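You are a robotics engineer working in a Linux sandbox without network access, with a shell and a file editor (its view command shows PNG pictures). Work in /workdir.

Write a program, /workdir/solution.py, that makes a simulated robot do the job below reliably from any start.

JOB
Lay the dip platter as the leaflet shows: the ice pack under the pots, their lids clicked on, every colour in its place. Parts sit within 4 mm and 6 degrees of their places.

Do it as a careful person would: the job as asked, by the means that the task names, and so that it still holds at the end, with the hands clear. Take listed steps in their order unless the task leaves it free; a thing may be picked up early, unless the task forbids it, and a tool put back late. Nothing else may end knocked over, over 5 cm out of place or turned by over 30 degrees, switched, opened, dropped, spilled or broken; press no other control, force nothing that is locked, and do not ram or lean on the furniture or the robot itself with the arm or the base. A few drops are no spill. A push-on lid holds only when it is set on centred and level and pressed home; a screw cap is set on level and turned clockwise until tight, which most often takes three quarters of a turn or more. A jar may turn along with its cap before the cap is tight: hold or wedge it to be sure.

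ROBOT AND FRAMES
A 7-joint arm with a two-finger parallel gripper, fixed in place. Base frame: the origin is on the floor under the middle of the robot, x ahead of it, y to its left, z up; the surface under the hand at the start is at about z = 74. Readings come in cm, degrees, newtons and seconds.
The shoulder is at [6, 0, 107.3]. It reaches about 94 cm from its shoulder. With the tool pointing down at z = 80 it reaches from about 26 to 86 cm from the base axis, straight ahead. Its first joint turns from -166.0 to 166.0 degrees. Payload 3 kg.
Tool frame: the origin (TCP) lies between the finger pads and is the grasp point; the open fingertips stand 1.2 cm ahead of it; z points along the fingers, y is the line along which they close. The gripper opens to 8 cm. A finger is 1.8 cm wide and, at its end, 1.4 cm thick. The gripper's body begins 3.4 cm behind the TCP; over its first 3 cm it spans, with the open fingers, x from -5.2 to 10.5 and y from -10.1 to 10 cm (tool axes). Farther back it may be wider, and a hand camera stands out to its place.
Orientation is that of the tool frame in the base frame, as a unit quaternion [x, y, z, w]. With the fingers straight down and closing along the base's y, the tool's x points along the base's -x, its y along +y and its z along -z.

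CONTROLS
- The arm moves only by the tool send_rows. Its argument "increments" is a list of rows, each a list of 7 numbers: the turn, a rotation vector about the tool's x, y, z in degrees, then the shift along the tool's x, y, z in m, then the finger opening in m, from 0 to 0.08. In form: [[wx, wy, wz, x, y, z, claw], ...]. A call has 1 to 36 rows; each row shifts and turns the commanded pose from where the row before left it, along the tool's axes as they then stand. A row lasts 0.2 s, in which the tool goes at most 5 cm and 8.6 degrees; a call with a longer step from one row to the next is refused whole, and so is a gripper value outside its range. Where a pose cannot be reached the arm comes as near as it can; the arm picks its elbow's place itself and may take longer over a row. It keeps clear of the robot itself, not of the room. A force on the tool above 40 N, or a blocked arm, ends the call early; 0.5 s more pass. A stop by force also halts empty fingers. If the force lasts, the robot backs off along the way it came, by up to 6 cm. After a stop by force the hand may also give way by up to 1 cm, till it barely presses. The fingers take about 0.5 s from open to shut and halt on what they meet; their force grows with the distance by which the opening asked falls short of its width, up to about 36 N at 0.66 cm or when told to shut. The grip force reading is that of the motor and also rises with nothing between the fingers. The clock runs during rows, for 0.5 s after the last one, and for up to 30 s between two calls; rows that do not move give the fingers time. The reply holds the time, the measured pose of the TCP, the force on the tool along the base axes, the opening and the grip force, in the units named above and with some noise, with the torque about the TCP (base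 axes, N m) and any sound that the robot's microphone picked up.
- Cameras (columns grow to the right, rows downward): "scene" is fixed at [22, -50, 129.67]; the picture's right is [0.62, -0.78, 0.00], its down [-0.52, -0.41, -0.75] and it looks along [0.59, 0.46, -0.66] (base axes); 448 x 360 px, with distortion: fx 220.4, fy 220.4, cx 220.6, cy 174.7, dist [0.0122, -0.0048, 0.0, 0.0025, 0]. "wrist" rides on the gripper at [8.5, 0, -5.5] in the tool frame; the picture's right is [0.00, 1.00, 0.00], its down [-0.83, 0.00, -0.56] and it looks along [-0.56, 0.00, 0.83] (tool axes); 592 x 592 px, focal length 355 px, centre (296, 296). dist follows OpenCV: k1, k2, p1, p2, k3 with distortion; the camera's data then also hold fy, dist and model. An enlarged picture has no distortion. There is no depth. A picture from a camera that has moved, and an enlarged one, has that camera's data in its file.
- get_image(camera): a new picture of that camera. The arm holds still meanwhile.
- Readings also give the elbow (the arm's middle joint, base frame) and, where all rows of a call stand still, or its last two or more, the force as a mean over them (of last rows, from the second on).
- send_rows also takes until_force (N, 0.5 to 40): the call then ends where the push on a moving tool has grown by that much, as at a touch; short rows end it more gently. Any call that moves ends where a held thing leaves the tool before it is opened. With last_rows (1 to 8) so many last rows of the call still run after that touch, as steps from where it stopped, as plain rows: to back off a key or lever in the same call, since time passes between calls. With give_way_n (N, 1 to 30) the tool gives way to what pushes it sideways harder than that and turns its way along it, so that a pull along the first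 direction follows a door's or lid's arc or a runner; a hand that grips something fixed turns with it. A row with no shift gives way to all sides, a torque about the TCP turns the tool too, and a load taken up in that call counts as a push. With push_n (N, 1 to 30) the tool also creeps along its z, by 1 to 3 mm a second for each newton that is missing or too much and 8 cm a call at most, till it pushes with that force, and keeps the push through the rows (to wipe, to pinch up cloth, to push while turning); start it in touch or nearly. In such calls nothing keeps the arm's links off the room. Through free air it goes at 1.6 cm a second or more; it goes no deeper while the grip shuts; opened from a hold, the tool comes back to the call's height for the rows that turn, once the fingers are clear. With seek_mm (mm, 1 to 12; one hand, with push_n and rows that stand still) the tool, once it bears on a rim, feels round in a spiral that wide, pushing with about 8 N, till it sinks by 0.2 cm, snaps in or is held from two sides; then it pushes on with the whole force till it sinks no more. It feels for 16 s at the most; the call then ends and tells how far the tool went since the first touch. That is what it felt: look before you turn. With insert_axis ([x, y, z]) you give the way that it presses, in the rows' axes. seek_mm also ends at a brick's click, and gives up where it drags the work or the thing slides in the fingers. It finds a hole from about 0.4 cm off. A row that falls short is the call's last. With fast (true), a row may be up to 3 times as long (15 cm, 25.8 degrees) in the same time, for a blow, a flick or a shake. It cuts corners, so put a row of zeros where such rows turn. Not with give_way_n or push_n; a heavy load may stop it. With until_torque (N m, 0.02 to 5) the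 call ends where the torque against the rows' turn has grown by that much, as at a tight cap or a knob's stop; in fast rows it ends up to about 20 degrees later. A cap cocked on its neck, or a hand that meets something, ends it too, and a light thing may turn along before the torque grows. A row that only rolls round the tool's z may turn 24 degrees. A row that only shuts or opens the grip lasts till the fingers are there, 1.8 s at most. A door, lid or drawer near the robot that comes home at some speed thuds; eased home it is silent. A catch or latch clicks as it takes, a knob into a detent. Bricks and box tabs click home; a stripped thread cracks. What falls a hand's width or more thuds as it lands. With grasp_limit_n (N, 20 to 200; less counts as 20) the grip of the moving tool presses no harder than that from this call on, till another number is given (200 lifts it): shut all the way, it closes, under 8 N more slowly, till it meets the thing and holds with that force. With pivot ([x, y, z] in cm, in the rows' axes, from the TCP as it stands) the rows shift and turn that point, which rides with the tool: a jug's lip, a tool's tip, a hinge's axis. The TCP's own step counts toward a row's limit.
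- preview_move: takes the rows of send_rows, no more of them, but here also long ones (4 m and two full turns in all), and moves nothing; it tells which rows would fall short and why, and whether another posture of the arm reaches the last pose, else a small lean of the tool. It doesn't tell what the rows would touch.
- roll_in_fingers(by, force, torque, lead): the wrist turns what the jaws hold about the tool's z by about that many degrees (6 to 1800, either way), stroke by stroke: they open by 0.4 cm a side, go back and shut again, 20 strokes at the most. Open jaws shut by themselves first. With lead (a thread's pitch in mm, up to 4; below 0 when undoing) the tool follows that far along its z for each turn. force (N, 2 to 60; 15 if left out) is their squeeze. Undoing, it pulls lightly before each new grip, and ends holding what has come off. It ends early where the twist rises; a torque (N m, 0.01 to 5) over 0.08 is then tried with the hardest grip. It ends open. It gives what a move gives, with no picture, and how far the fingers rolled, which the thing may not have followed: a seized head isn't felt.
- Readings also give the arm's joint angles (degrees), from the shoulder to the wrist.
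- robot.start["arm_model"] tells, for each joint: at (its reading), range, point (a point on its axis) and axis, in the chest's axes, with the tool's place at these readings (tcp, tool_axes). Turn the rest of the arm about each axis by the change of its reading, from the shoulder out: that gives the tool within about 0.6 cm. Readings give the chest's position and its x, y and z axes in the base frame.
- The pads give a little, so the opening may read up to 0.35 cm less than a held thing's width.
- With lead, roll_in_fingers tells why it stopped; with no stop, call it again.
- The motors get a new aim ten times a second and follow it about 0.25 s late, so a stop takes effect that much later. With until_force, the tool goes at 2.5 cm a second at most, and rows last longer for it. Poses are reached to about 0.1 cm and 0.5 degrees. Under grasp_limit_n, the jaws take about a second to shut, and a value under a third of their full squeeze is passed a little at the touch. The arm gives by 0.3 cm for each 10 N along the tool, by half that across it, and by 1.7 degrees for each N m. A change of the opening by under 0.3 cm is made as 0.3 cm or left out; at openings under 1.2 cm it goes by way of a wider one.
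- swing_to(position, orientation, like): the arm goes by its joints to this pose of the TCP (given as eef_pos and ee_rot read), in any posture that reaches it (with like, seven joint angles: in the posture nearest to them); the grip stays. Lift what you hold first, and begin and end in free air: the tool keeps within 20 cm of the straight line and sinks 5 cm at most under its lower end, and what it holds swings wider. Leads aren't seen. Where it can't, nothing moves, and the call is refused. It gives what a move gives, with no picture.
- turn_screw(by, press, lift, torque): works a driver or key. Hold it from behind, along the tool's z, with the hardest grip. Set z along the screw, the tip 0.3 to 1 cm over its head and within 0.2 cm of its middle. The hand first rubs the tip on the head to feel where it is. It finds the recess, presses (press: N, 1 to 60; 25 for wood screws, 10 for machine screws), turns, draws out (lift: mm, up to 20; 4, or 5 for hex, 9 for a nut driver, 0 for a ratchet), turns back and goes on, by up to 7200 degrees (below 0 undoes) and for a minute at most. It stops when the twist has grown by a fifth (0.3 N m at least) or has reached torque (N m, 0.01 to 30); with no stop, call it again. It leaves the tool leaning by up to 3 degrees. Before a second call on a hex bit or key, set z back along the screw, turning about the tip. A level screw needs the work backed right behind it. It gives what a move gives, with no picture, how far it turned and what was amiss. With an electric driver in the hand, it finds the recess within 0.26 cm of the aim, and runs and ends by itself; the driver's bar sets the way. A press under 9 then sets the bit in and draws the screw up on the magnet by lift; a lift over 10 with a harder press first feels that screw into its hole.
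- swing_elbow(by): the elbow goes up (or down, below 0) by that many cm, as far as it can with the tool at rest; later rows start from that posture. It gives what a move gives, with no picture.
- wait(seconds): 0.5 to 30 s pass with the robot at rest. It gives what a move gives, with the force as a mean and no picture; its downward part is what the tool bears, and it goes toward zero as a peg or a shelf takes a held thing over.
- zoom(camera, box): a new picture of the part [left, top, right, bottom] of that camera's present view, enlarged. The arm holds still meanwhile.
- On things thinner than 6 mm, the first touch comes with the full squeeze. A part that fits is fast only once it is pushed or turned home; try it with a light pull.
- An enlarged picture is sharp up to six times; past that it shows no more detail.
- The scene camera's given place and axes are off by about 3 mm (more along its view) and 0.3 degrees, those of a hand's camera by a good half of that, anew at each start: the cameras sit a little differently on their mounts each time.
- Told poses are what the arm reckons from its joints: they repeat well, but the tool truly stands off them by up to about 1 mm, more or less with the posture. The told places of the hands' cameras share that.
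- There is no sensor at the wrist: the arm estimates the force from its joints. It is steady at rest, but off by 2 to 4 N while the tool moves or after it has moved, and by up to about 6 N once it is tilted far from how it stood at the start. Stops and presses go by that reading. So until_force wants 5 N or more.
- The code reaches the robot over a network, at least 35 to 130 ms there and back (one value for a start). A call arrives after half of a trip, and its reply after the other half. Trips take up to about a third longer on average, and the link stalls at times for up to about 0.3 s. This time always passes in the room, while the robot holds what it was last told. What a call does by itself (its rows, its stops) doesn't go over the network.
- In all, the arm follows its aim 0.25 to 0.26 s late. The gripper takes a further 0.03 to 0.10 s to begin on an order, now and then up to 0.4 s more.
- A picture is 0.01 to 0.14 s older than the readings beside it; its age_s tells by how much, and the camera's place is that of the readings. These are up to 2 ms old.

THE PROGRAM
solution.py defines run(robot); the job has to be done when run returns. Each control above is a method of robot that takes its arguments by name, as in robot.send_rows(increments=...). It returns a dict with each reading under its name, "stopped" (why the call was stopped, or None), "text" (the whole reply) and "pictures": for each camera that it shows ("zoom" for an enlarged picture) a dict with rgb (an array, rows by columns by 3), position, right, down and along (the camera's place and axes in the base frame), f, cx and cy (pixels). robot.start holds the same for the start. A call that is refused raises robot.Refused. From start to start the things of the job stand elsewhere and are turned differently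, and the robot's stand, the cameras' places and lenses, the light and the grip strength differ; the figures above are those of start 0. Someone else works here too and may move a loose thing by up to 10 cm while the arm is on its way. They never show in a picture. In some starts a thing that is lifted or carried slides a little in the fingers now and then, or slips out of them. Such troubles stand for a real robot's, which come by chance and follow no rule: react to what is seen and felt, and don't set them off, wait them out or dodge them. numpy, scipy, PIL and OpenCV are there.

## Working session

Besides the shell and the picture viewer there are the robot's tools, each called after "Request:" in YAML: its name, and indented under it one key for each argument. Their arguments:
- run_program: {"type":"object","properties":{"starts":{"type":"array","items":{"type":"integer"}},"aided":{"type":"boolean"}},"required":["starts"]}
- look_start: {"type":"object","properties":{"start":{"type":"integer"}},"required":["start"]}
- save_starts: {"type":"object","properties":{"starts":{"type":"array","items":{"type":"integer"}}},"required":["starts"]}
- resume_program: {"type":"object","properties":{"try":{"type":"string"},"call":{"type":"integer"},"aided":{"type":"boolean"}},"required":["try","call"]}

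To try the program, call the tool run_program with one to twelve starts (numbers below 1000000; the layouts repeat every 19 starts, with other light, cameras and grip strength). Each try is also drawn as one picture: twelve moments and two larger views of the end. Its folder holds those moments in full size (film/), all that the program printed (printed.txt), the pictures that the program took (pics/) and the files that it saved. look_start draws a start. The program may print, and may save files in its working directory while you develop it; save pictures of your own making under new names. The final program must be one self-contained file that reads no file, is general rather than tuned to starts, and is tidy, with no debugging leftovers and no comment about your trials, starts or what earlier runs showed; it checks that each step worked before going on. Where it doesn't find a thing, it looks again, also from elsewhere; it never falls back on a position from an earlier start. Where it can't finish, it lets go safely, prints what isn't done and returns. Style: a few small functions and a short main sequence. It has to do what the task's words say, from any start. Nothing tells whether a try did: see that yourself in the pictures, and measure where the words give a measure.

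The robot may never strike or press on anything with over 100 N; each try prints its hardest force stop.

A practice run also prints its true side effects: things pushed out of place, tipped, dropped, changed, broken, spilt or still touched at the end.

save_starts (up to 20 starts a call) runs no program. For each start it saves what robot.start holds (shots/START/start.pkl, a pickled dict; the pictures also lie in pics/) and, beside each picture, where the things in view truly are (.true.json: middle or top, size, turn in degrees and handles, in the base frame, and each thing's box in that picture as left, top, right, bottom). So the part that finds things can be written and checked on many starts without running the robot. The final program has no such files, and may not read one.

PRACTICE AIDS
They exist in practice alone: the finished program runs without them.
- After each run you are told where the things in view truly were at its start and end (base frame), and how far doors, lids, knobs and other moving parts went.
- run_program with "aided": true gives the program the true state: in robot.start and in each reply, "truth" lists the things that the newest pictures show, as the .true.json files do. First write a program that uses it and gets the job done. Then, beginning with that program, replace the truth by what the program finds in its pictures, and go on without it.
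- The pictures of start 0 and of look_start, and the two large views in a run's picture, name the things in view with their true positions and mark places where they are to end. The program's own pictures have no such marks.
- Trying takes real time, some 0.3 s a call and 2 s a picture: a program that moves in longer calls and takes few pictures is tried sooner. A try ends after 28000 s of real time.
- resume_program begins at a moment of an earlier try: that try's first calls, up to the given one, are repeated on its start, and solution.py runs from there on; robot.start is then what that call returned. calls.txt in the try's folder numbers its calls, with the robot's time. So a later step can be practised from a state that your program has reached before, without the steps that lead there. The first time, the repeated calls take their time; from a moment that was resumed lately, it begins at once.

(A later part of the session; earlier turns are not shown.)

Request:
run_program:
  starts: [19,20,21,22,23,24,25,26,27,28]
  aided: true

```text
start 19: the program ran to its end; ended at 20 s after 18 calls; force stops 0; side effects: none; picture: runs/007_start19/film.png
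truly, at the start (base frame, cm): bamboo platter middle [67.8, 5.4, 76.4], turned -90.0 degrees; ice pack middle [66.7, 36.0, 75.7], turned -90.0 degrees; pot holder middle [75.5, 36.0, 77.2], turned -90.0 degrees; blue dip pot middle [75.9, -15.0, 77.4], turned -90.0 degrees; green dip pot middle [75.9, -22.5, 77.4], turned -90.0 degrees; red dip pot middle [79.5, -29.1, 77.4], turned 174.0 degrees; dip spoon middle [76.1, -36.5, 80.4], turned -90.0 degrees; dip spoon middle [68.6, -36.5, 80.4], turned -90.0 degrees; white divider middle [60.5, 42.5, 76.2], turned -90.0 degrees; white divider middle [60.5, 29.5, 76.2], turned -90.0 degrees; white divider middle [56.5, 42.5, 76.2], turned -90.0 degrees; white divider middle [56.5, 29.5, 76.2], turned -90.0 degrees; carrot bundle middle [58.7, -25.0, 76.5], turned -90.0 degrees; cucumber bundle middle [46.6, -31.8, 75.7], turned 118.0 degrees; red pepper bundle middle [58.7, -19.5, 76.5], turned -90.0 degrees; white radish bundle middle [58.7, -14.0, 76.5], turned -90.0 degrees
truly, at the end (base frame, cm): bamboo platter middle [67.8, 5.4, 76.4], turned -90.0 degrees; blue dip pot middle [75.9, -15.0, 77.4], turned -90.0 degrees; green dip pot middle [75.9, -22.5, 77.4], turned -90.0 degrees; red dip pot middle [79.5, -29.1, 77.4], turned 174.0 degrees; dip spoon middle [76.1, -36.5, 80.4], turned -90.0 degrees; dip spoon middle [68.6, -36.5, 80.4], turned -90.0 degrees; white divider middle [56.5, 42.5, 76.2], turned -90.0 degrees; white divider middle [56.5, 29.5, 76.2], turned -90.0 degrees; carrot bundle middle [58.7, -25.0, 76.5], turned -90.0 degrees; cucumber bundle middle [46.6, -31.8, 75.7], turned 118.0 degrees; red pepper bundle middle [58.7, -19.5, 76.5], turned -90.0 degrees; white radish bundle middle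 [58.7, -14.0, 76.5], turned -90.0 degrees; baby corn bundle middle [56.1, -35.7, 76.5], turned -17.0 degrees; clear pot lid middle [67.6, -15.0, 75.5], turned -90.0 degrees; clear pot lid middle [67.6, -22.5, 75.5], turned -90.0 degrees; clear pot lid middle [67.6, -30.0, 75.5], turned -90.0 degrees
go [ 32.18 -36.33 112.  ] -> [ 32.16 -36.31 112.  ] rot err 0.00 None [0.8, -0.6, 0.8] 1.0
go [ 39.71 -28.28 116.  ] -> [ 39.71 -28.33 116.  ] rot err 0.41 None [-1.3, -0.2, 0.0] 2.8
go [ 49.83   3.83 116.  ] -> [ 49.66   3.83 115.98] rot err 0.44 None [-0.5, -1.8, 1.2] 6.0
go [ 34.28  33.71 116.  ] -> [ 34.3   33.75 115.99] rot err 0.26 None [1.2, -1.7, 0.8] 8.5
go [62.16 35.5  98.47] -> [62.13 35.56 98.49] rot err 0.53 None [-0.6, -0.4, 2.1] 10.9
go [63.92  5.5  96.62] -> [63.83  5.61 96.58] rot err 0.31 None [-1.8, -2.8, 1.3] 13.9
go [71.5   5.5  97.78] -> [71.42  5.54 97.87] rot err 0.37 None [-0.8, -1.5, 0.8] 15.6
go [ 64.4  -24.5  100.32] -> [ 64.43 -24.62 100.2 ] rot err 0.37 None [-0.7, -0.9, 1.5] 17.9
go [ 49.7  -24.5  102.96] -> [ 49.71 -24.51 102.99] rot err 0.27 None [-0.3, -2.4, 2.3] 19.5

start 20: the program ran to its end; ended at 22 s after 18 calls; force stops 0; side effects: none; picture: runs/007_start20/film.png
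truly, at the start (base frame, cm): bamboo platter middle [68.1, 5.5, 76.4], turned -90.0 degrees; ice pack middle [66.7, 36.0, 75.7], turned -90.0 degrees; pot holder middle [75.5, 36.0, 77.2], turned -90.0 degrees; blue dip pot middle [75.8, -13.0, 77.4], turned -176.0 degrees; green dip pot middle [75.8, -20.6, 77.4], turned -91.0 degrees; red dip pot middle [75.9, -30.0, 77.4], turned -90.0 degrees; dip spoon middle [76.1, -36.5, 80.4], turned -90.0 degrees; dip spoon middle [68.6, -36.5, 80.4], turned -90.0 degrees; white divider middle [60.5, 42.5, 76.2], turned -90.0 degrees; white divider middle [60.5, 29.5, 76.2], turned -90.0 degrees; white divider middle [56.5, 42.5, 76.2], turned -90.0 degrees; white divider middle [56.5, 29.5, 76.2], turned -90.0 degrees; carrot bundle middle [57.5, -37.1, 76.5], turned 22.0 degrees; cucumber bundle middle [39.8, -28.3, 75.7], turned -15.0 degrees; red pepper bundle middle [60.7, -24.9, 76.5], turned 2.0 degrees; white radish bundle middle [58.7, -14.0, 76.5], turned -90.0 degrees
truly, at the end (base frame, cm): bamboo platter middle [68.1, 5.5, 76.4], turned -90.0 degrees; ice pack middle [66.7, 36.0, 75.7], turned -90.0 degrees; pot holder middle [75.5, 36.0, 77.2], turned -90.0 degrees; blue dip pot middle [75.8, -13.0, 77.4], turned -176.0 degrees; green dip pot middle [75.8, -20.6, 77.4], turned -91.0 degrees; red dip pot middle [75.9, -30.0, 77.4], turned -90.0 degrees; dip spoon middle [76.1, -36.5, 80.4], turned -90.0 degrees; dip spoon middle [68.6, -36.5, 80.4], turned -90.0 degrees; white divider middle [60.5, 42.5, 76.2], turned -90.0 degrees; white divider middle [60.5, 29.5, 76.2], turned -90.0 degrees; white divider middle [56.5, 42.5, 76.2], turned -90.0 degrees; white divider middle [56.5, 29.5, 76.2],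 turned -90.0 degrees; carrot bundle middle [57.5, -37.1, 76.5], turned 22.0 degrees; cucumber bundle middle [39.8, -28.3, 75.7], turned -15.0 degrees; red pepper bundle middle [60.7, -24.9, 76.5], turned 2.0 degrees; white radish bundle middle [58.7, -14.0, 76.5], turned -90.0 degrees
go [ 43.54  20.02 112.  ] -> [ 43.52  20.01 112.05] rot err 0.11 None [-1.3, -1.0, -0.7] 1.2
go [ 39.71 -28.28 116.  ] -> [ 39.6  -28.33 115.89] rot err 0.22 None [-1.8, -0.2, 0.7] 4.5
go [ 49.83   3.83 116.  ] -> [ 49.94   3.82 116.09] rot err 0.22 None [0.0, -0.4, -1.2] 7.7
go [ 34.28  33.71 116.  ] -> [ 34.28  33.84 115.87] rot err 0.21 None [-0.1, -0.6, 0.3] 10.1
go [62.16 35.5  98.47] -> [62.2  35.53 98.65] rot err 0.31 None [-1.3, -0.5, -0.5] 13.3
go [63.92  5.5  96.62] -> [63.91  5.46 96.68] rot err 0.06 None [0.1, 0.2, -0.1] 15.6
go [71.5   5.5  97.78] -> [71.59  5.52 97.67] rot err 0.26 None [-1.7, -1.9, 0.6] 17.8
go [ 64.4  -24.5  100.32] -> [ 64.27 -24.49 100.27] rot err 0.26 None [-0.7, 0.8, 1.2] 20.2
go [ 49.7  -24.5  102.96] -> [ 49.77 -24.44 102.96] rot err 0.39 None [-0.2, 1.7, -0.6] 21.8

start 21: the program ran to its end; ended at 18 s after 18 calls; force stops 0; side effects: none; picture: runs/007_start21/film.png
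truly, at the start (base frame, cm): bamboo platter middle [68.1, 10.5, 76.4], turned -90.0 degrees; ice pack middle [66.7, 41.0, 75.7], turned -90.0 degrees; pot holder middle [75.5, 41.0, 77.2], turned -90.0 degrees; blue dip pot middle [75.9, -10.0, 77.4], turned -90.0 degrees; green dip pot middle [75.9, -17.5, 77.4], turned -90.0 degrees; red dip pot middle [75.9, -25.0, 77.4], turned -90.0 degrees; dip spoon middle [76.1, -31.5, 80.4], turned -90.0 degrees; dip spoon middle [68.6, -31.5, 80.4], turned -90.0 degrees; white divider middle [60.5, 47.5, 76.2], turned -90.0 degrees; white divider middle [60.5, 34.5, 76.2], turned -90.0 degrees; white divider middle [56.5, 47.5, 76.2], turned -90.0 degrees; white divider middle [56.5, 34.5, 76.2], turned -90.0 degrees; carrot bundle middle [49.4, -29.8, 75.7], turned -168.0 degrees; cucumber bundle middle [58.9, -32.9, 76.5], turned 6.0 degrees; red pepper bundle middle [58.7, -14.5, 76.5], turned -90.0 degrees; white radish bundle middle [58.7, -9.0, 76.5], turned -90.0 degrees
truly, at the end (base frame, cm): bamboo platter middle [68.1, 10.5, 76.4], turned -90.0 degrees; ice pack middle [66.7, 41.0, 75.7], turned -90.0 degrees; pot holder middle [75.5, 41.0, 77.2], turned -90.0 degrees; blue dip pot middle [75.9, -10.0, 77.4], turned -90.0 degrees; green dip pot middle [75.9, -17.5, 77.4], turned -90.0 degrees; red dip pot middle [75.9, -25.0, 77.4], turned -90.0 degrees; dip spoon middle [76.1, -31.5, 80.4], turned -90.0 degrees; dip spoon middle [68.6, -31.5, 80.4], turned -90.0 degrees; white divider middle [60.5, 47.5, 76.2], turned -90.0 degrees; white divider middle [60.5, 34.5, 76.2], turned -90.0 degrees; white divider middle [56.5, 47.5, 76.2], turned -90.0 degrees; white divider middle [56.5, 34.5, 76.2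], turned -90.0 degrees; carrot bundle middle [49.4, -29.8, 75.7], turned -168.0 degrees; cucumber bundle middle [58.9, -32.9, 76.5], turned 6.0 degrees; red pepper bundle middle [58.7, -14.5, 76.5], turned -90.0 degrees; white radish bundle middle [58.7, -9.0, 76.5], turned -90.0 degrees
go [ 37.8  -35.86 112.  ] -> [ 37.77 -35.83 112.01] rot err 0.11 None [0.0, -0.1, -1.4] 1.2
go [ 39.71 -28.28 116.  ] -> [ 39.76 -28.28 115.98] rot err 0.28 None [0.1, -1.8, -0.2] 2.9
go [ 49.83   3.83 116.  ] -> [ 49.64   3.94 116.03] rot err 0.40 None [0.5, -0.7, -0.1] 5.3
go [ 34.28  33.71 116.  ] -> [ 34.24  33.69 116.16] rot err 0.38 None [1.4, 0.1, 0.2] 7.8
go [62.16 40.5  98.47] -> [62.08 40.47 98.17] rot err 0.56 None [1.0, 0.7, -0.4] 10.3
go [63.92 10.5  96.62] -> [63.83 10.46 96.81] rot err 0.31 None [1.7, -2.0, 1.4] 12.6
go [71.5  10.5  97.78] -> [71.56 10.55 97.72] rot err 0.68 None [1.9, -1.6, 0.0] 14.0
go [ 64.4  -19.5  100.32] -> [ 64.4  -19.63 100.17] rot err 0.65 None [-1.7, -0.6, -0.2] 16.3
go [ 49.7  -19.5  102.96] -> [ 49.76 -19.49 103.05] rot err 0.42 None [1.8, 0.4, 0.7] 17.9

start 22: the program ran to its end; ended at 18 s after 18 calls; force stops 0; side effects: none; picture: runs/007_start22/film.png
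truly, at the start (base frame, cm): bamboo platter middle [68.1, 15.5, 76.4], turned -90.0 degrees; ice pack middle [66.7, 46.0, 75.7], turned -90.0 degrees; pot holder middle [75.5, 46.0, 77.2], turned -90.0 degrees; blue dip pot middle [75.9, -5.0, 77.4], turned -90.0 degrees; green dip pot middle [78.6, -12.0, 77.4], turned 6.0 degrees; red dip pot middle [82.2, -19.9, 77.0], turned 152.0 degrees; dip spoon middle [76.1, -26.5, 80.4], turned -90.0 degrees; dip spoon middle [68.6, -26.5, 80.4], turned -90.0 degrees; white divider middle [60.5, 52.5, 76.2], turned -90.0 degrees; white divider middle [60.5, 39.5, 76.2], turned -90.0 degrees; white divider middle [56.5, 52.5, 76.2], turned -90.0 degrees; white divider middle [56.5, 39.5, 76.2], turned -90.0 degrees; carrot bundle middle [48.1, -27.4, 75.7], turned 10.0 degrees; cucumber bundle middle [58.7, -26.0, 76.5], turned -90.0 degrees; red pepper bundle middle [58.7, -9.5, 76.5], turned -90.0 degrees; white radish bundle middle [58.7, -4.0, 76.5], turned -90.0 degrees
truly, at the end (base frame, cm): bamboo platter middle [68.1, 15.5, 76.4], turned -90.0 degrees; ice pack middle [66.7, 46.0, 75.7], turned -90.0 degrees; pot holder middle [75.5, 46.0, 77.2], turned -90.0 degrees; blue dip pot middle [75.9, -5.0, 77.4], turned -90.0 degrees; green dip pot middle [78.6, -12.0, 77.4], turned 6.0 degrees; red dip pot middle [82.2, -19.9, 77.0], turned 152.0 degrees; dip spoon middle [76.1, -26.5, 80.4], turned -90.0 degrees; dip spoon middle [68.6, -26.5, 80.4], turned -90.0 degrees; white divider middle [60.5, 52.5, 76.2], turned -90.0 degrees; white divider middle [60.5, 39.5, 76.2], turned -90.0 degrees; white divider middle [56.5, 52.5, 76.2], turned -90.0 degrees; white divider middle [56.5, 39.5, 76.2], turned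 -90.0 degrees; carrot bundle middle [48.1, -27.4, 75.7], turned 10.0 degrees; cucumber bundle middle [58.7, -26.0, 76.5], turned -90.0 degrees; red pepper bundle middle [58.7, -9.5, 76.5], turned -90.0 degrees; white radish bundle middle [58.7, -4.0, 76.5], turned -90.0 degrees
go [ 46.09  -7.26 112.  ] -> [ 46.05  -7.25 112.  ] rot err 0.11 None [-0.4, -0.4, -1.7] 1.2
go [ 39.71 -28.28 116.  ] -> [ 39.67 -28.33 116.03] rot err 0.30 None [-0.4, -1.5, -2.0] 3.0
go [ 49.83   3.83 116.  ] -> [ 49.91   3.91 115.83] rot err 0.53 None [-1.2, 0.1, -1.1] 5.4
go [ 34.28  33.71 116.  ] -> [ 34.28  33.69 116.14] rot err 0.26 None [0.6, -1.0, -0.8] 7.9
go [62.16 45.5  98.47] -> [62.09 45.67 98.4 ] rot err 0.37 None [-0.3, -0.3, -1.6] 10.6
go [63.92 15.5  96.62] -> [63.77 15.54 96.59] rot err 0.46 None [-1.2, 0.7, -0.5] 12.8
go [71.5  15.5  97.78] -> [71.57 15.39 97.75] rot err 0.66 None [-1.7, -0.2, -0.8] 14.3
go [ 64.4  -14.5  100.32] -> [ 64.4  -14.5  100.21] rot err 0.59 None [-0.8, -0.6, -0.4] 16.7
go [ 49.7  -14.5  102.96] -> [ 49.79 -14.4  102.95] rot err 0.49 None [-1.1, -0.1, -0.5] 18.2

start 23: the program ran to its end; ended at 22 s after 18 calls; force stops 0; side effects: none; picture: runs/007_start23/film.png
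truly, at the start (base frame, cm): bamboo platter middle [68.1, 20.5, 76.4], turned -90.0 degrees; ice pack middle [66.7, 51.0, 75.7], turned -90.0 degrees; pot holder middle [75.5, 51.0, 77.2], turned -90.0 degrees; blue dip pot middle [75.9, 0.0, 77.4], turned -90.0 degrees; green dip pot middle [75.9, -7.5, 77.4], turned -90.0 degrees; red dip pot middle [75.9, -15.0, 77.4], turned -90.0 degrees; dip spoon middle [76.1, -21.5, 80.4], turned -90.0 degrees; dip spoon middle [68.6, -21.5, 80.4], turned -90.0 degrees; white divider middle [60.5, 57.5, 76.2], turned -90.0 degrees; white divider middle [60.5, 44.5, 76.2], turned -90.0 degrees; white divider middle [56.5, 57.5, 76.2], turned -90.0 degrees; white divider middle [56.5, 44.5, 76.2], turned -90.0 degrees; carrot bundle middle [58.7, -10.0, 76.5], turned -90.0 degrees; cucumber bundle middle [58.7, -21.0, 76.5], turned -90.0 degrees; red pepper bundle middle [58.7, -4.5, 76.5], turned -90.0 degrees; white radish bundle middle [58.7, 1.0, 76.5], turned -90.0 degrees
truly, at the end (base frame, cm): bamboo platter middle [68.1, 20.5, 76.4], turned -90.0 degrees; ice pack middle [66.7, 51.0, 75.7], turned -90.0 degrees; pot holder middle [75.5, 51.0, 77.2], turned -90.0 degrees; blue dip pot middle [75.9, 0.0, 77.4], turned -90.0 degrees; green dip pot middle [75.9, -7.5, 77.4], turned -90.0 degrees; red dip pot middle [75.9, -15.0, 77.4], turned -90.0 degrees; dip spoon middle [76.1, -21.5, 80.4], turned -90.0 degrees; dip spoon middle [68.6, -21.5, 80.4], turned -90.0 degrees; white divider middle [60.5, 57.5, 76.2], turned -90.0 degrees; white divider middle [60.5, 44.5, 76.2], turned -90.0 degrees; white divider middle [56.5, 57.5, 76.2], turned -90.0 degrees; white divider middle [56.5, 44.5, 76.2], turned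 -90.0 degrees; carrot bundle middle [58.7, -10.0, 76.5], turned -90.0 degrees; cucumber bundle middle [58.7, -21.0, 76.5], turned -90.0 degrees; red pepper bundle middle [58.7, -4.5, 76.5], turned -90.0 degrees; white radish bundle middle [58.7, 1.0, 76.5], turned -90.0 degrees
go [ 41.79  -3.01 112.  ] -> [ 41.73  -3.02 112.04] rot err 0.00 None [-0.1, 0.6, 2.4] 0.8
go [ 39.71 -28.28 116.  ] -> [ 39.7  -28.34 115.89] rot err 0.22 None [-1.6, 2.3, 2.5] 3.0
go [ 49.83   3.83 116.  ] -> [ 49.79   3.9  116.09] rot err 0.30 None [-0.7, 1.2, 1.2] 6.2
go [ 34.28  33.71 116.  ] -> [ 34.14  33.65 116.15] rot err 0.50 None [0.3, 1.7, 1.9] 8.8
go [62.16 50.5  98.47] -> [62.35 50.39 98.64] rot err 0.58 None [-1.1, 1.8, 2.1] 12.3
go [63.92 20.5  96.62] -> [63.89 20.62 96.57] rot err 0.31 None [-0.2, 3.3, 2.1] 15.5
go [71.5  20.5  97.78] -> [71.58 20.43 97.78] rot err 0.24 None [-0.2, 2.0, 2.6] 17.9
go [ 64.4   -9.5  100.32] -> [ 64.34  -9.59 100.4 ] rot err 0.18 None [-1.0, 0.8, 2.6] 20.4
go [ 49.7   -9.5  102.96] -> [ 49.66  -9.46 102.91] rot err 0.37 None [-1.3, -1.0, 0.9] 21.9

start 24: the program ran to its end; ended at 24 s after 18 calls; force stops 0; side effects: none; picture: runs/007_start24/film.png
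truly, at the start (base frame, cm): bamboo platter middle [68.1, 10.5, 76.4], turned -90.0 degrees; ice pack middle [66.7, 41.0, 75.7], turned -90.0 degrees; pot holder middle [75.5, 41.0, 77.2], turned -90.0 degrees; blue dip pot middle [77.0, -7.7, 77.4], turned 96.0 degrees; green dip pot middle [75.9, -17.5, 77.4], turned -90.0 degrees; red dip pot middle [81.2, -24.5, 77.2], turned 143.0 degrees; dip spoon middle [76.1, -31.5, 80.4], turned -90.0 degrees; dip spoon middle [68.6, -31.5, 80.4], turned -90.0 degrees; white divider middle [60.5, 47.5, 76.2], turned -90.0 degrees; white divider middle [60.5, 34.5, 76.2], turned -90.0 degrees; white divider middle [56.5, 47.5, 76.2], turned -90.0 degrees; white divider middle [56.5, 34.5, 76.2], turned -90.0 degrees; carrot bundle middle [45.2, -19.1, 75.7], turned 132.0 degrees; cucumber bundle middle [58.7, -31.0, 76.5], turned -90.0 degrees; red pepper bundle middle [58.7, -14.5, 76.5], turned -90.0 degrees; white radish bundle middle [58.7, -9.0, 76.5], turned -90.0 degrees
truly, at the end (base frame, cm): bamboo platter middle [68.1, 10.5, 76.4], turned -90.0 degrees; ice pack middle [66.7, 41.0, 75.7], turned -90.0 degrees; pot holder middle [75.5, 41.0, 77.2], turned -90.0 degrees; blue dip pot middle [77.0, -7.7, 77.4], turned 96.0 degrees; green dip pot middle [75.9, -17.5, 77.4], turned -90.0 degrees; red dip pot middle [81.2, -24.5, 77.2], turned 143.0 degrees; dip spoon middle [76.1, -31.5, 80.4], turned -90.0 degrees; dip spoon middle [68.6, -31.5, 80.4], turned -90.0 degrees; white divider middle [60.5, 47.5, 76.2], turned -90.0 degrees; white divider middle [60.5, 34.5, 76.2], turned -90.0 degrees; white divider middle [56.5, 47.5, 76.2], turned -90.0 degrees; white divider middle [56.5, 34.5, 76.2], turned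 -90.0 degrees; carrot bundle middle [45.2, -19.1, 75.7], turned 132.0 degrees; cucumber bundle middle [58.7, -31.0, 76.5], turned -90.0 degrees; red pepper bundle middle [58.7, -14.5, 76.5], turned -90.0 degrees; white radish bundle middle [58.7, -9.0, 76.5], turned -90.0 degrees
go [ 38.96  40.18 112.  ] -> [ 38.98  40.12 112.02] rot err 0.11 None [-0.2, -0.7, -1.1] 0.9
go [ 39.71 -28.28 116.  ] -> [ 39.72 -28.33 115.94] rot err 0.25 None [0.4, -0.3, 0.0] 5.1
go [ 49.83   3.83 116.  ] -> [ 49.82   3.83 115.9 ] rot err 0.39 None [-0.8, -1.0, -0.3] 8.3
go [ 34.28  33.71 116.  ] -> [ 34.25  33.69 116.09] rot err 0.23 None [0.1, -0.3, 0.2] 11.4
go [62.16 40.5  98.47] -> [62.11 40.55 98.56] rot err 0.31 None [0.1, 0.0, -1.5] 14.6
go [63.92 10.5  96.62] -> [64.   10.59 96.56] rot err 0.32 None [-0.4, -0.8, 0.1] 17.6
go [71.5  10.5  97.78] -> [71.5  10.46 97.87] rot err 0.26 None [0.7, -0.3, 0.0] 19.0
go [ 64.4  -19.5  100.32] -> [ 64.42 -19.42 100.35] rot err 0.24 None [-0.3, -1.3, -0.3] 21.3
go [ 49.7  -19.5  102.96] -> [ 49.76 -19.49 103.05] rot err 0.47 None [-0.2, 0.1, 1.0] 23.5

start 25: the program ran to its end; ended at 21 s after 18 calls; force stops 0; side effects: none; picture: runs/007_start25/film.png
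truly, at the start (base frame, cm): bamboo platter middle [68.1, 0.5, 76.4], turned -90.0 degrees; ice pack middle [66.7, 31.0, 75.7], turned -90.0 degrees; pot holder middle [75.5, 31.0, 77.2], turned -90.0 degrees; blue dip pot middle [75.9, -20.0, 77.4], turned -90.0 degrees; green dip pot middle [75.9, -27.5, 77.4], turned -90.0 degrees; red dip pot middle [81.4, -35.0, 77.1], turned 166.0 degrees; dip spoon middle [76.1, -41.5, 80.4], turned -90.0 degrees; dip spoon middle [68.6, -41.5, 80.4], turned -90.0 degrees; white divider middle [60.5, 37.5, 76.2], turned -90.0 degrees; white divider middle [60.5, 24.5, 76.2], turned -90.0 degrees; white divider middle [56.5, 37.5, 76.2], turned -90.0 degrees; white divider middle [56.5, 24.5, 76.2], turned -90.0 degrees; carrot bundle middle [58.7, -30.0, 76.5], turned -90.0 degrees; cucumber bundle middle [56.3, -41.6, 76.5], turned 111.0 degrees; red pepper bundle middle [58.7, -24.5, 76.5], turned -90.0 degrees; white radish bundle middle [58.7, -19.0, 76.5], turned -90.0 degrees
truly, at the end (base frame, cm): bamboo platter middle [68.1, 0.5, 76.4], turned -90.0 degrees; ice pack middle [66.7, 31.0, 75.7], turned -90.0 degrees; pot holder middle [75.5, 31.0, 77.2], turned -90.0 degrees; blue dip pot middle [75.9, -20.0, 77.4], turned -90.0 degrees; green dip pot middle [75.9, -27.5, 77.4], turned -90.0 degrees; red dip pot middle [81.4, -35.0, 77.1], turned 166.0 degrees; dip spoon middle [76.1, -41.5, 80.4], turned -90.0 degrees; dip spoon middle [68.6, -41.5, 80.4], turned -90.0 degrees; white divider middle [60.5, 37.5, 76.2], turned -90.0 degrees; white divider middle [60.5, 24.5, 76.2], turned -90.0 degrees; white divider middle [56.5, 37.5, 76.2], turned -90.0 degrees; white divider middle [56.5, 24.5, 76.2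], turned -90.0 degrees; carrot bundle middle [58.7, -30.0, 76.5], turned -90.0 degrees; cucumber bundle middle [56.3, -41.6, 76.5], turned 111.0 degrees; red pepper bundle middle [58.7, -24.5, 76.5], turned -90.0 degrees; white radish bundle middle [58.7, -19.0, 76.5], turned -90.0 degrees
go [ 49.63   4.95 112.  ] -> [ 49.58   4.97 112.1 ] rot err 0.00 None [-1.4, 3.1, 1.0] 1.2
go [ 39.71 -28.28 116.  ] -> [ 39.67 -28.32 115.89] rot err 0.27 None [-0.2, 0.7, 0.0] 3.7
go [ 49.83   3.83 116.  ] -> [ 49.88   3.91 115.87] rot err 0.48 None [-0.8, 1.6, 1.9] 6.1
go [ 34.28  33.71 116.  ] -> [ 34.25  33.58 116.09] rot err 0.26 None [-0.2, 1.2, 1.2] 9.3
go [62.16 30.5  98.47] -> [62.11 30.67 98.58] rot err 0.37 None [0.1, 1.8, 0.9] 12.4
go [63.92  0.5  96.62] -> [63.89  0.57 96.68] rot err 0.21 None [0.1, 1.2, 0.5] 15.4
go [71.5   0.5  97.78] -> [71.49  0.34 97.82] rot err 0.13 None [0.6, 2.5, 0.9] 17.6
go [ 64.4  -29.5  100.32] -> [ 64.4  -29.5  100.25] rot err 0.07 None [-0.5, 3.1, 0.9] 19.9
go [ 49.7  -29.5  102.96] -> [ 49.65 -29.42 103.03] rot err 0.21 None [0.3, 2.4, 2.2] 21.3

start 26: the program ran to its end; ended at 22 s after 18 calls; force stops 0; side effects: none; picture: runs/007_start26/film.png
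truly, at the start (base frame, cm): bamboo platter middle [68.1, 15.5, 76.4], turned -90.0 degrees; ice pack middle [66.7, 46.0, 75.7], turned -90.0 degrees; pot holder middle [75.5, 46.0, 77.2], turned -90.0 degrees; blue dip pot middle [78.0, -5.6, 77.4], turned 99.0 degrees; green dip pot middle [75.9, -12.5, 77.4], turned -90.0 degrees; red dip pot middle [78.8, -20.3, 77.4], turned -10.0 degrees; dip spoon middle [76.1, -26.5, 80.4], turned -90.0 degrees; dip spoon middle [68.6, -26.5, 80.4], turned -90.0 degrees; white divider middle [60.5, 52.5, 76.2], turned -90.0 degrees; white divider middle [60.5, 39.5, 76.2], turned -90.0 degrees; white divider middle [56.5, 52.5, 76.2], turned -90.0 degrees; white divider middle [56.5, 39.5, 76.2], turned -90.0 degrees; carrot bundle middle [58.7, -15.0, 76.5], turned -90.0 degrees; cucumber bundle middle [44.0, -16.0, 75.7], turned -130.0 degrees; red pepper bundle middle [58.7, -9.5, 76.5], turned -90.0 degrees; white radish bundle middle [58.7, -4.0, 76.5], turned -90.0 degrees
truly, at the end (base frame, cm): bamboo platter middle [68.1, 15.5, 76.4], turned -90.0 degrees; ice pack middle [66.7, 46.0, 75.7], turned -90.0 degrees; pot holder middle [75.5, 46.0, 77.2], turned -90.0 degrees; blue dip pot middle [78.0, -5.6, 77.4], turned 99.0 degrees; green dip pot middle [75.9, -12.5, 77.4], turned -90.0 degrees; red dip pot middle [78.8, -20.3, 77.4], turned -10.0 degrees; dip spoon middle [76.1, -26.5, 80.4], turned -90.0 degrees; dip spoon middle [68.6, -26.5, 80.4], turned -90.0 degrees; white divider middle [60.5, 52.5, 76.2], turned -90.0 degrees; white divider middle [60.5, 39.5, 76.2], turned -90.0 degrees; white divider middle [56.5, 52.5, 76.2], turned -90.0 degrees; white divider middle [56.5, 39.5, 76.2], turned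 -90.0 degrees; carrot bundle middle [58.7, -15.0, 76.5], turned -90.0 degrees; cucumber bundle middle [44.0, -16.0, 75.7], turned -130.0 degrees; red pepper bundle middle [58.7, -9.5, 76.5], turned -90.0 degrees; white radish bundle middle [58.7, -4.0, 76.5], turned -90.0 degrees
go [ 41.02  25.95 112.  ] -> [ 40.97  25.95 112.04] rot err 0.11 None [-0.9, 0.9, -0.4] 0.9
go [ 39.71 -28.28 116.  ] -> [ 39.73 -28.33 115.96] rot err 0.31 None [0.4, 2.1, -0.7] 4.5
go [ 49.83   3.83 116.  ] -> [ 49.85   3.92 115.94] rot err 0.46 None [0.5, 1.4, -0.6] 6.8
go [ 34.28  33.71 116.  ] -> [ 34.42  33.58 116.14] rot err 0.57 None [-1.2, 1.2, 0.3] 10.0
go [62.16 45.5  98.47] -> [62.01 45.56 98.48] rot err 0.54 None [1.3, 0.7, -0.9] 13.2
go [63.92 15.5  96.62] -> [63.82 15.5  96.51] rot err 0.33 None [0.5, 1.7, 0.2] 15.4
go [71.5  15.5  97.78] -> [71.6  15.42 97.66] rot err 0.06 None [0.1, 1.7, -0.8] 17.5
go [ 64.4  -14.5  100.32] -> [ 64.36 -14.42 100.3 ] rot err 0.06 None [0.5, 0.7, -0.6] 20.5
go [ 49.7  -14.5  102.96] -> [ 49.63 -14.47 102.95] rot err 0.39 None [0.0, 0.3, 0.6] 22.0

start 27: the program ran to its end; ended at 22 s after 18 calls; force stops 0; side effects: none; picture: runs/007_start27/film.png
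truly, at the start (base frame, cm): bamboo platter middle [47.8, 55.6, 76.4], turned -45.0 degrees; ice pack middle [25.2, 76.2, 75.7], turned -45.0 degrees; pot holder middle [31.5, 82.4, 77.2], turned -45.0 degrees; blue dip pot middle [69.2, 47.4, 77.4], turned -39.0 degrees; green dip pot middle [73.1, 41.3, 77.4], turned -45.0 degrees; red dip pot middle [81.8, 40.3, 77.1], turned -38.0 degrees; dip spoon middle [83.2, 31.5, 80.4], turned -45.0 degrees; dip spoon middle [77.9, 26.2, 80.4], turned -45.0 degrees; white divider middle [16.3, 76.4, 76.2], turned -45.0 degrees; white divider middle [25.5, 67.2, 76.2], turned -45.0 degrees; white divider middle [13.4, 73.5, 76.2], turned -45.0 degrees; white divider middle [22.6, 64.3, 76.2], turned -45.0 degrees; carrot bundle middle [62.7, 27.4, 76.5], turned -45.0 degrees; cucumber bundle middle [66.4, 19.9, 76.5], turned 43.0 degrees; red pepper bundle middle [58.8, 31.3, 76.5], turned -45.0 degrees; white radish bundle middle [54.9, 35.1, 76.5], turned -45.0 degrees
truly, at the end (base frame, cm): bamboo platter middle [47.8, 55.6, 76.4], turned -45.0 degrees; ice pack middle [25.2, 76.2, 75.7], turned -45.0 degrees; pot holder middle [31.5, 82.4, 77.2], turned -45.0 degrees; blue dip pot middle [69.2, 47.4, 77.4], turned -39.0 degrees; green dip pot middle [73.1, 41.3, 77.4], turned -45.0 degrees; red dip pot middle [81.8, 40.3, 77.1], turned -38.0 degrees; dip spoon middle [83.2, 31.5, 80.4], turned -45.0 degrees; dip spoon middle [77.9, 26.2, 80.4], turned -45.0 degrees; white divider middle [16.3, 76.4, 76.2], turned -45.0 degrees; white divider middle [25.5, 67.2, 76.2], turned -45.0 degrees; white divider middle [13.4, 73.5, 76.2], turned -45.0 degrees; white divider middle [22.6, 64.3, 76.2], turned -45.0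 degrees; carrot bundle middle [62.7, 27.4, 76.5], turned -45.0 degrees; cucumber bundle middle [66.4, 19.9, 76.5], turned 43.0 degrees; red pepper bundle middle [58.8, 31.3, 76.5], turned -45.0 degrees; white radish bundle middle [54.9, 35.1, 76.5], turned -45.0 degrees
go [ 18.61  40.84 112.  ] -> [ 18.58  40.8  112.07] rot err 0.11 None [0.7, -0.2, -0.9] 1.0
go [ 39.71 -28.28 116.  ] -> [ 39.71 -28.23 116.04] rot err 0.34 None [-0.7, 0.1, 0.2] 5.5
go [ 49.83   3.83 116.  ] -> [ 50.07   3.88 116.02] rot err 0.23 None [0.4, -0.3, -0.5] 8.0
go [ 34.28  33.71 116.  ] -> [ 34.29  33.65 116.13] rot err 0.53 None [0.4, 0.3, 0.0] 10.4
go [22.34 72.64 98.47] -> [22.18 72.65 98.42] rot err 0.35 None [0.4, 0.2, -1.0] 13.7
go [44.8  52.67 96.62] -> [44.8  52.59 96.71] rot err 0.44 None [0.1, 1.4, 0.4] 15.9
go [50.16 58.03 97.78] -> [50.15 58.02 97.79] rot err 0.52 None [0.9, 0.5, -0.9] 17.4
go [ 66.36  31.8  100.32] -> [ 66.32  31.85 100.23] rot err 0.67 None [-0.3, 0.6, 0.7] 19.8
go [ 55.96  21.4  102.96] -> [ 55.87  21.42 103.  ] rot err 0.22 None [-0.9, 0.4, -0.4] 21.4

start 28: the program ran to its end; ended at 23 s after 18 calls; force stops 0; side effects: none; picture: runs/007_start28/film.png
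truly, at the start (base frame, cm): bamboo platter middle [68.1, 10.5, 76.4], turned -90.0 degrees; ice pack middle [66.7, 41.0, 75.7], turned -90.0 degrees; pot holder middle [75.5, 41.0, 77.2], turned -90.0 degrees; blue dip pot middle [75.9, -10.0, 77.4], turned -90.0 degrees; green dip pot middle [75.9, -17.5, 77.4], turned -90.0 degrees; red dip pot middle [81.1, -24.7, 77.2], turned 54.0 degrees; dip spoon middle [76.1, -31.5, 80.4], turned -90.0 degrees; dip spoon middle [68.6, -31.5, 80.4], turned -90.0 degrees; white divider middle [60.5, 47.5, 76.2], turned -90.0 degrees; white divider middle [60.5, 34.5, 76.2], turned -90.0 degrees; white divider middle [56.5, 47.5, 76.2], turned -90.0 degrees; white divider middle [56.5, 34.5, 76.2], turned -90.0 degrees; carrot bundle middle [58.7, -20.0, 76.5], turned -90.0 degrees; cucumber bundle middle [45.8, -16.7, 75.7], turned 75.0 degrees; red pepper bundle middle [58.7, -14.5, 76.5], turned -90.0 degrees; white radish bundle middle [58.7, -9.0, 76.5], turned -90.0 degrees
truly, at the end (base frame, cm): bamboo platter middle [68.1, 10.5, 76.4], turned -90.0 degrees; ice pack middle [66.7, 41.0, 75.7], turned -90.0 degrees; pot holder middle [75.5, 41.0, 77.2], turned -90.0 degrees; blue dip pot middle [75.9, -10.0, 77.4], turned -90.0 degrees; green dip pot middle [75.9, -17.5, 77.4], turned -90.0 degrees; red dip pot middle [81.1, -24.7, 77.2], turned 54.0 degrees; dip spoon middle [76.1, -31.5, 80.4], turned -90.0 degrees; dip spoon middle [68.6, -31.5, 80.4], turned -90.0 degrees; white divider middle [60.5, 47.5, 76.2], turned -90.0 degrees; white divider middle [60.5, 34.5, 76.2], turned -90.0 degrees; white divider middle [56.5, 47.5, 76.2], turned -90.0 degrees; white divider middle [56.5, 34.5, 76.2],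 turned -90.0 degrees; carrot bundle middle [58.7, -20.0, 76.5], turned -90.0 degrees; cucumber bundle middle [45.8, -16.7, 75.7], turned 75.0 degrees; red pepper bundle middle [58.7, -14.5, 76.5], turned -90.0 degrees; white radish bundle middle [58.7, -9.0, 76.5], turned -90.0 degrees
go [ 44.33  24.17 112.  ] -> [ 44.24  24.1  112.05] rot err 0.00 None [-0.3, -0.1, -2.0] 1.2
go [ 39.71 -28.28 116.  ] -> [ 39.77 -28.26 115.99] rot err 0.11 None [-0.2, 0.0, -2.3] 4.7
go [ 49.83   3.83 116.  ] -> [ 49.92   3.81 116.02] rot err 0.16 None [0.0, 0.3, -1.4] 8.0
go [ 34.28  33.71 116.  ] -> [ 34.2   33.73 116.07] rot err 0.23 None [0.2, 0.4, -1.8] 10.6
go [62.16 40.5  98.47] -> [62.03 40.65 98.57] rot err 0.45 None [0.0, 0.7, -1.4] 13.8
go [63.92 10.5  96.62] -> [63.76 10.45 96.53] rot err 0.52 None [0.7, 1.3, -2.5] 16.2
go [71.5  10.5  97.78] -> [71.59 10.56 97.66] rot err 0.13 None [-1.7, 0.4, -2.1] 18.5
go [ 64.4  -19.5  100.32] -> [ 64.43 -19.59 100.33] rot err 0.26 None [0.1, 0.1, -1.3] 21.0
go [ 49.7  -19.5  102.96] -> [ 49.7  -19.47 102.92] rot err 0.31 None [0.3, 1.3, -1.9] 22.5
```

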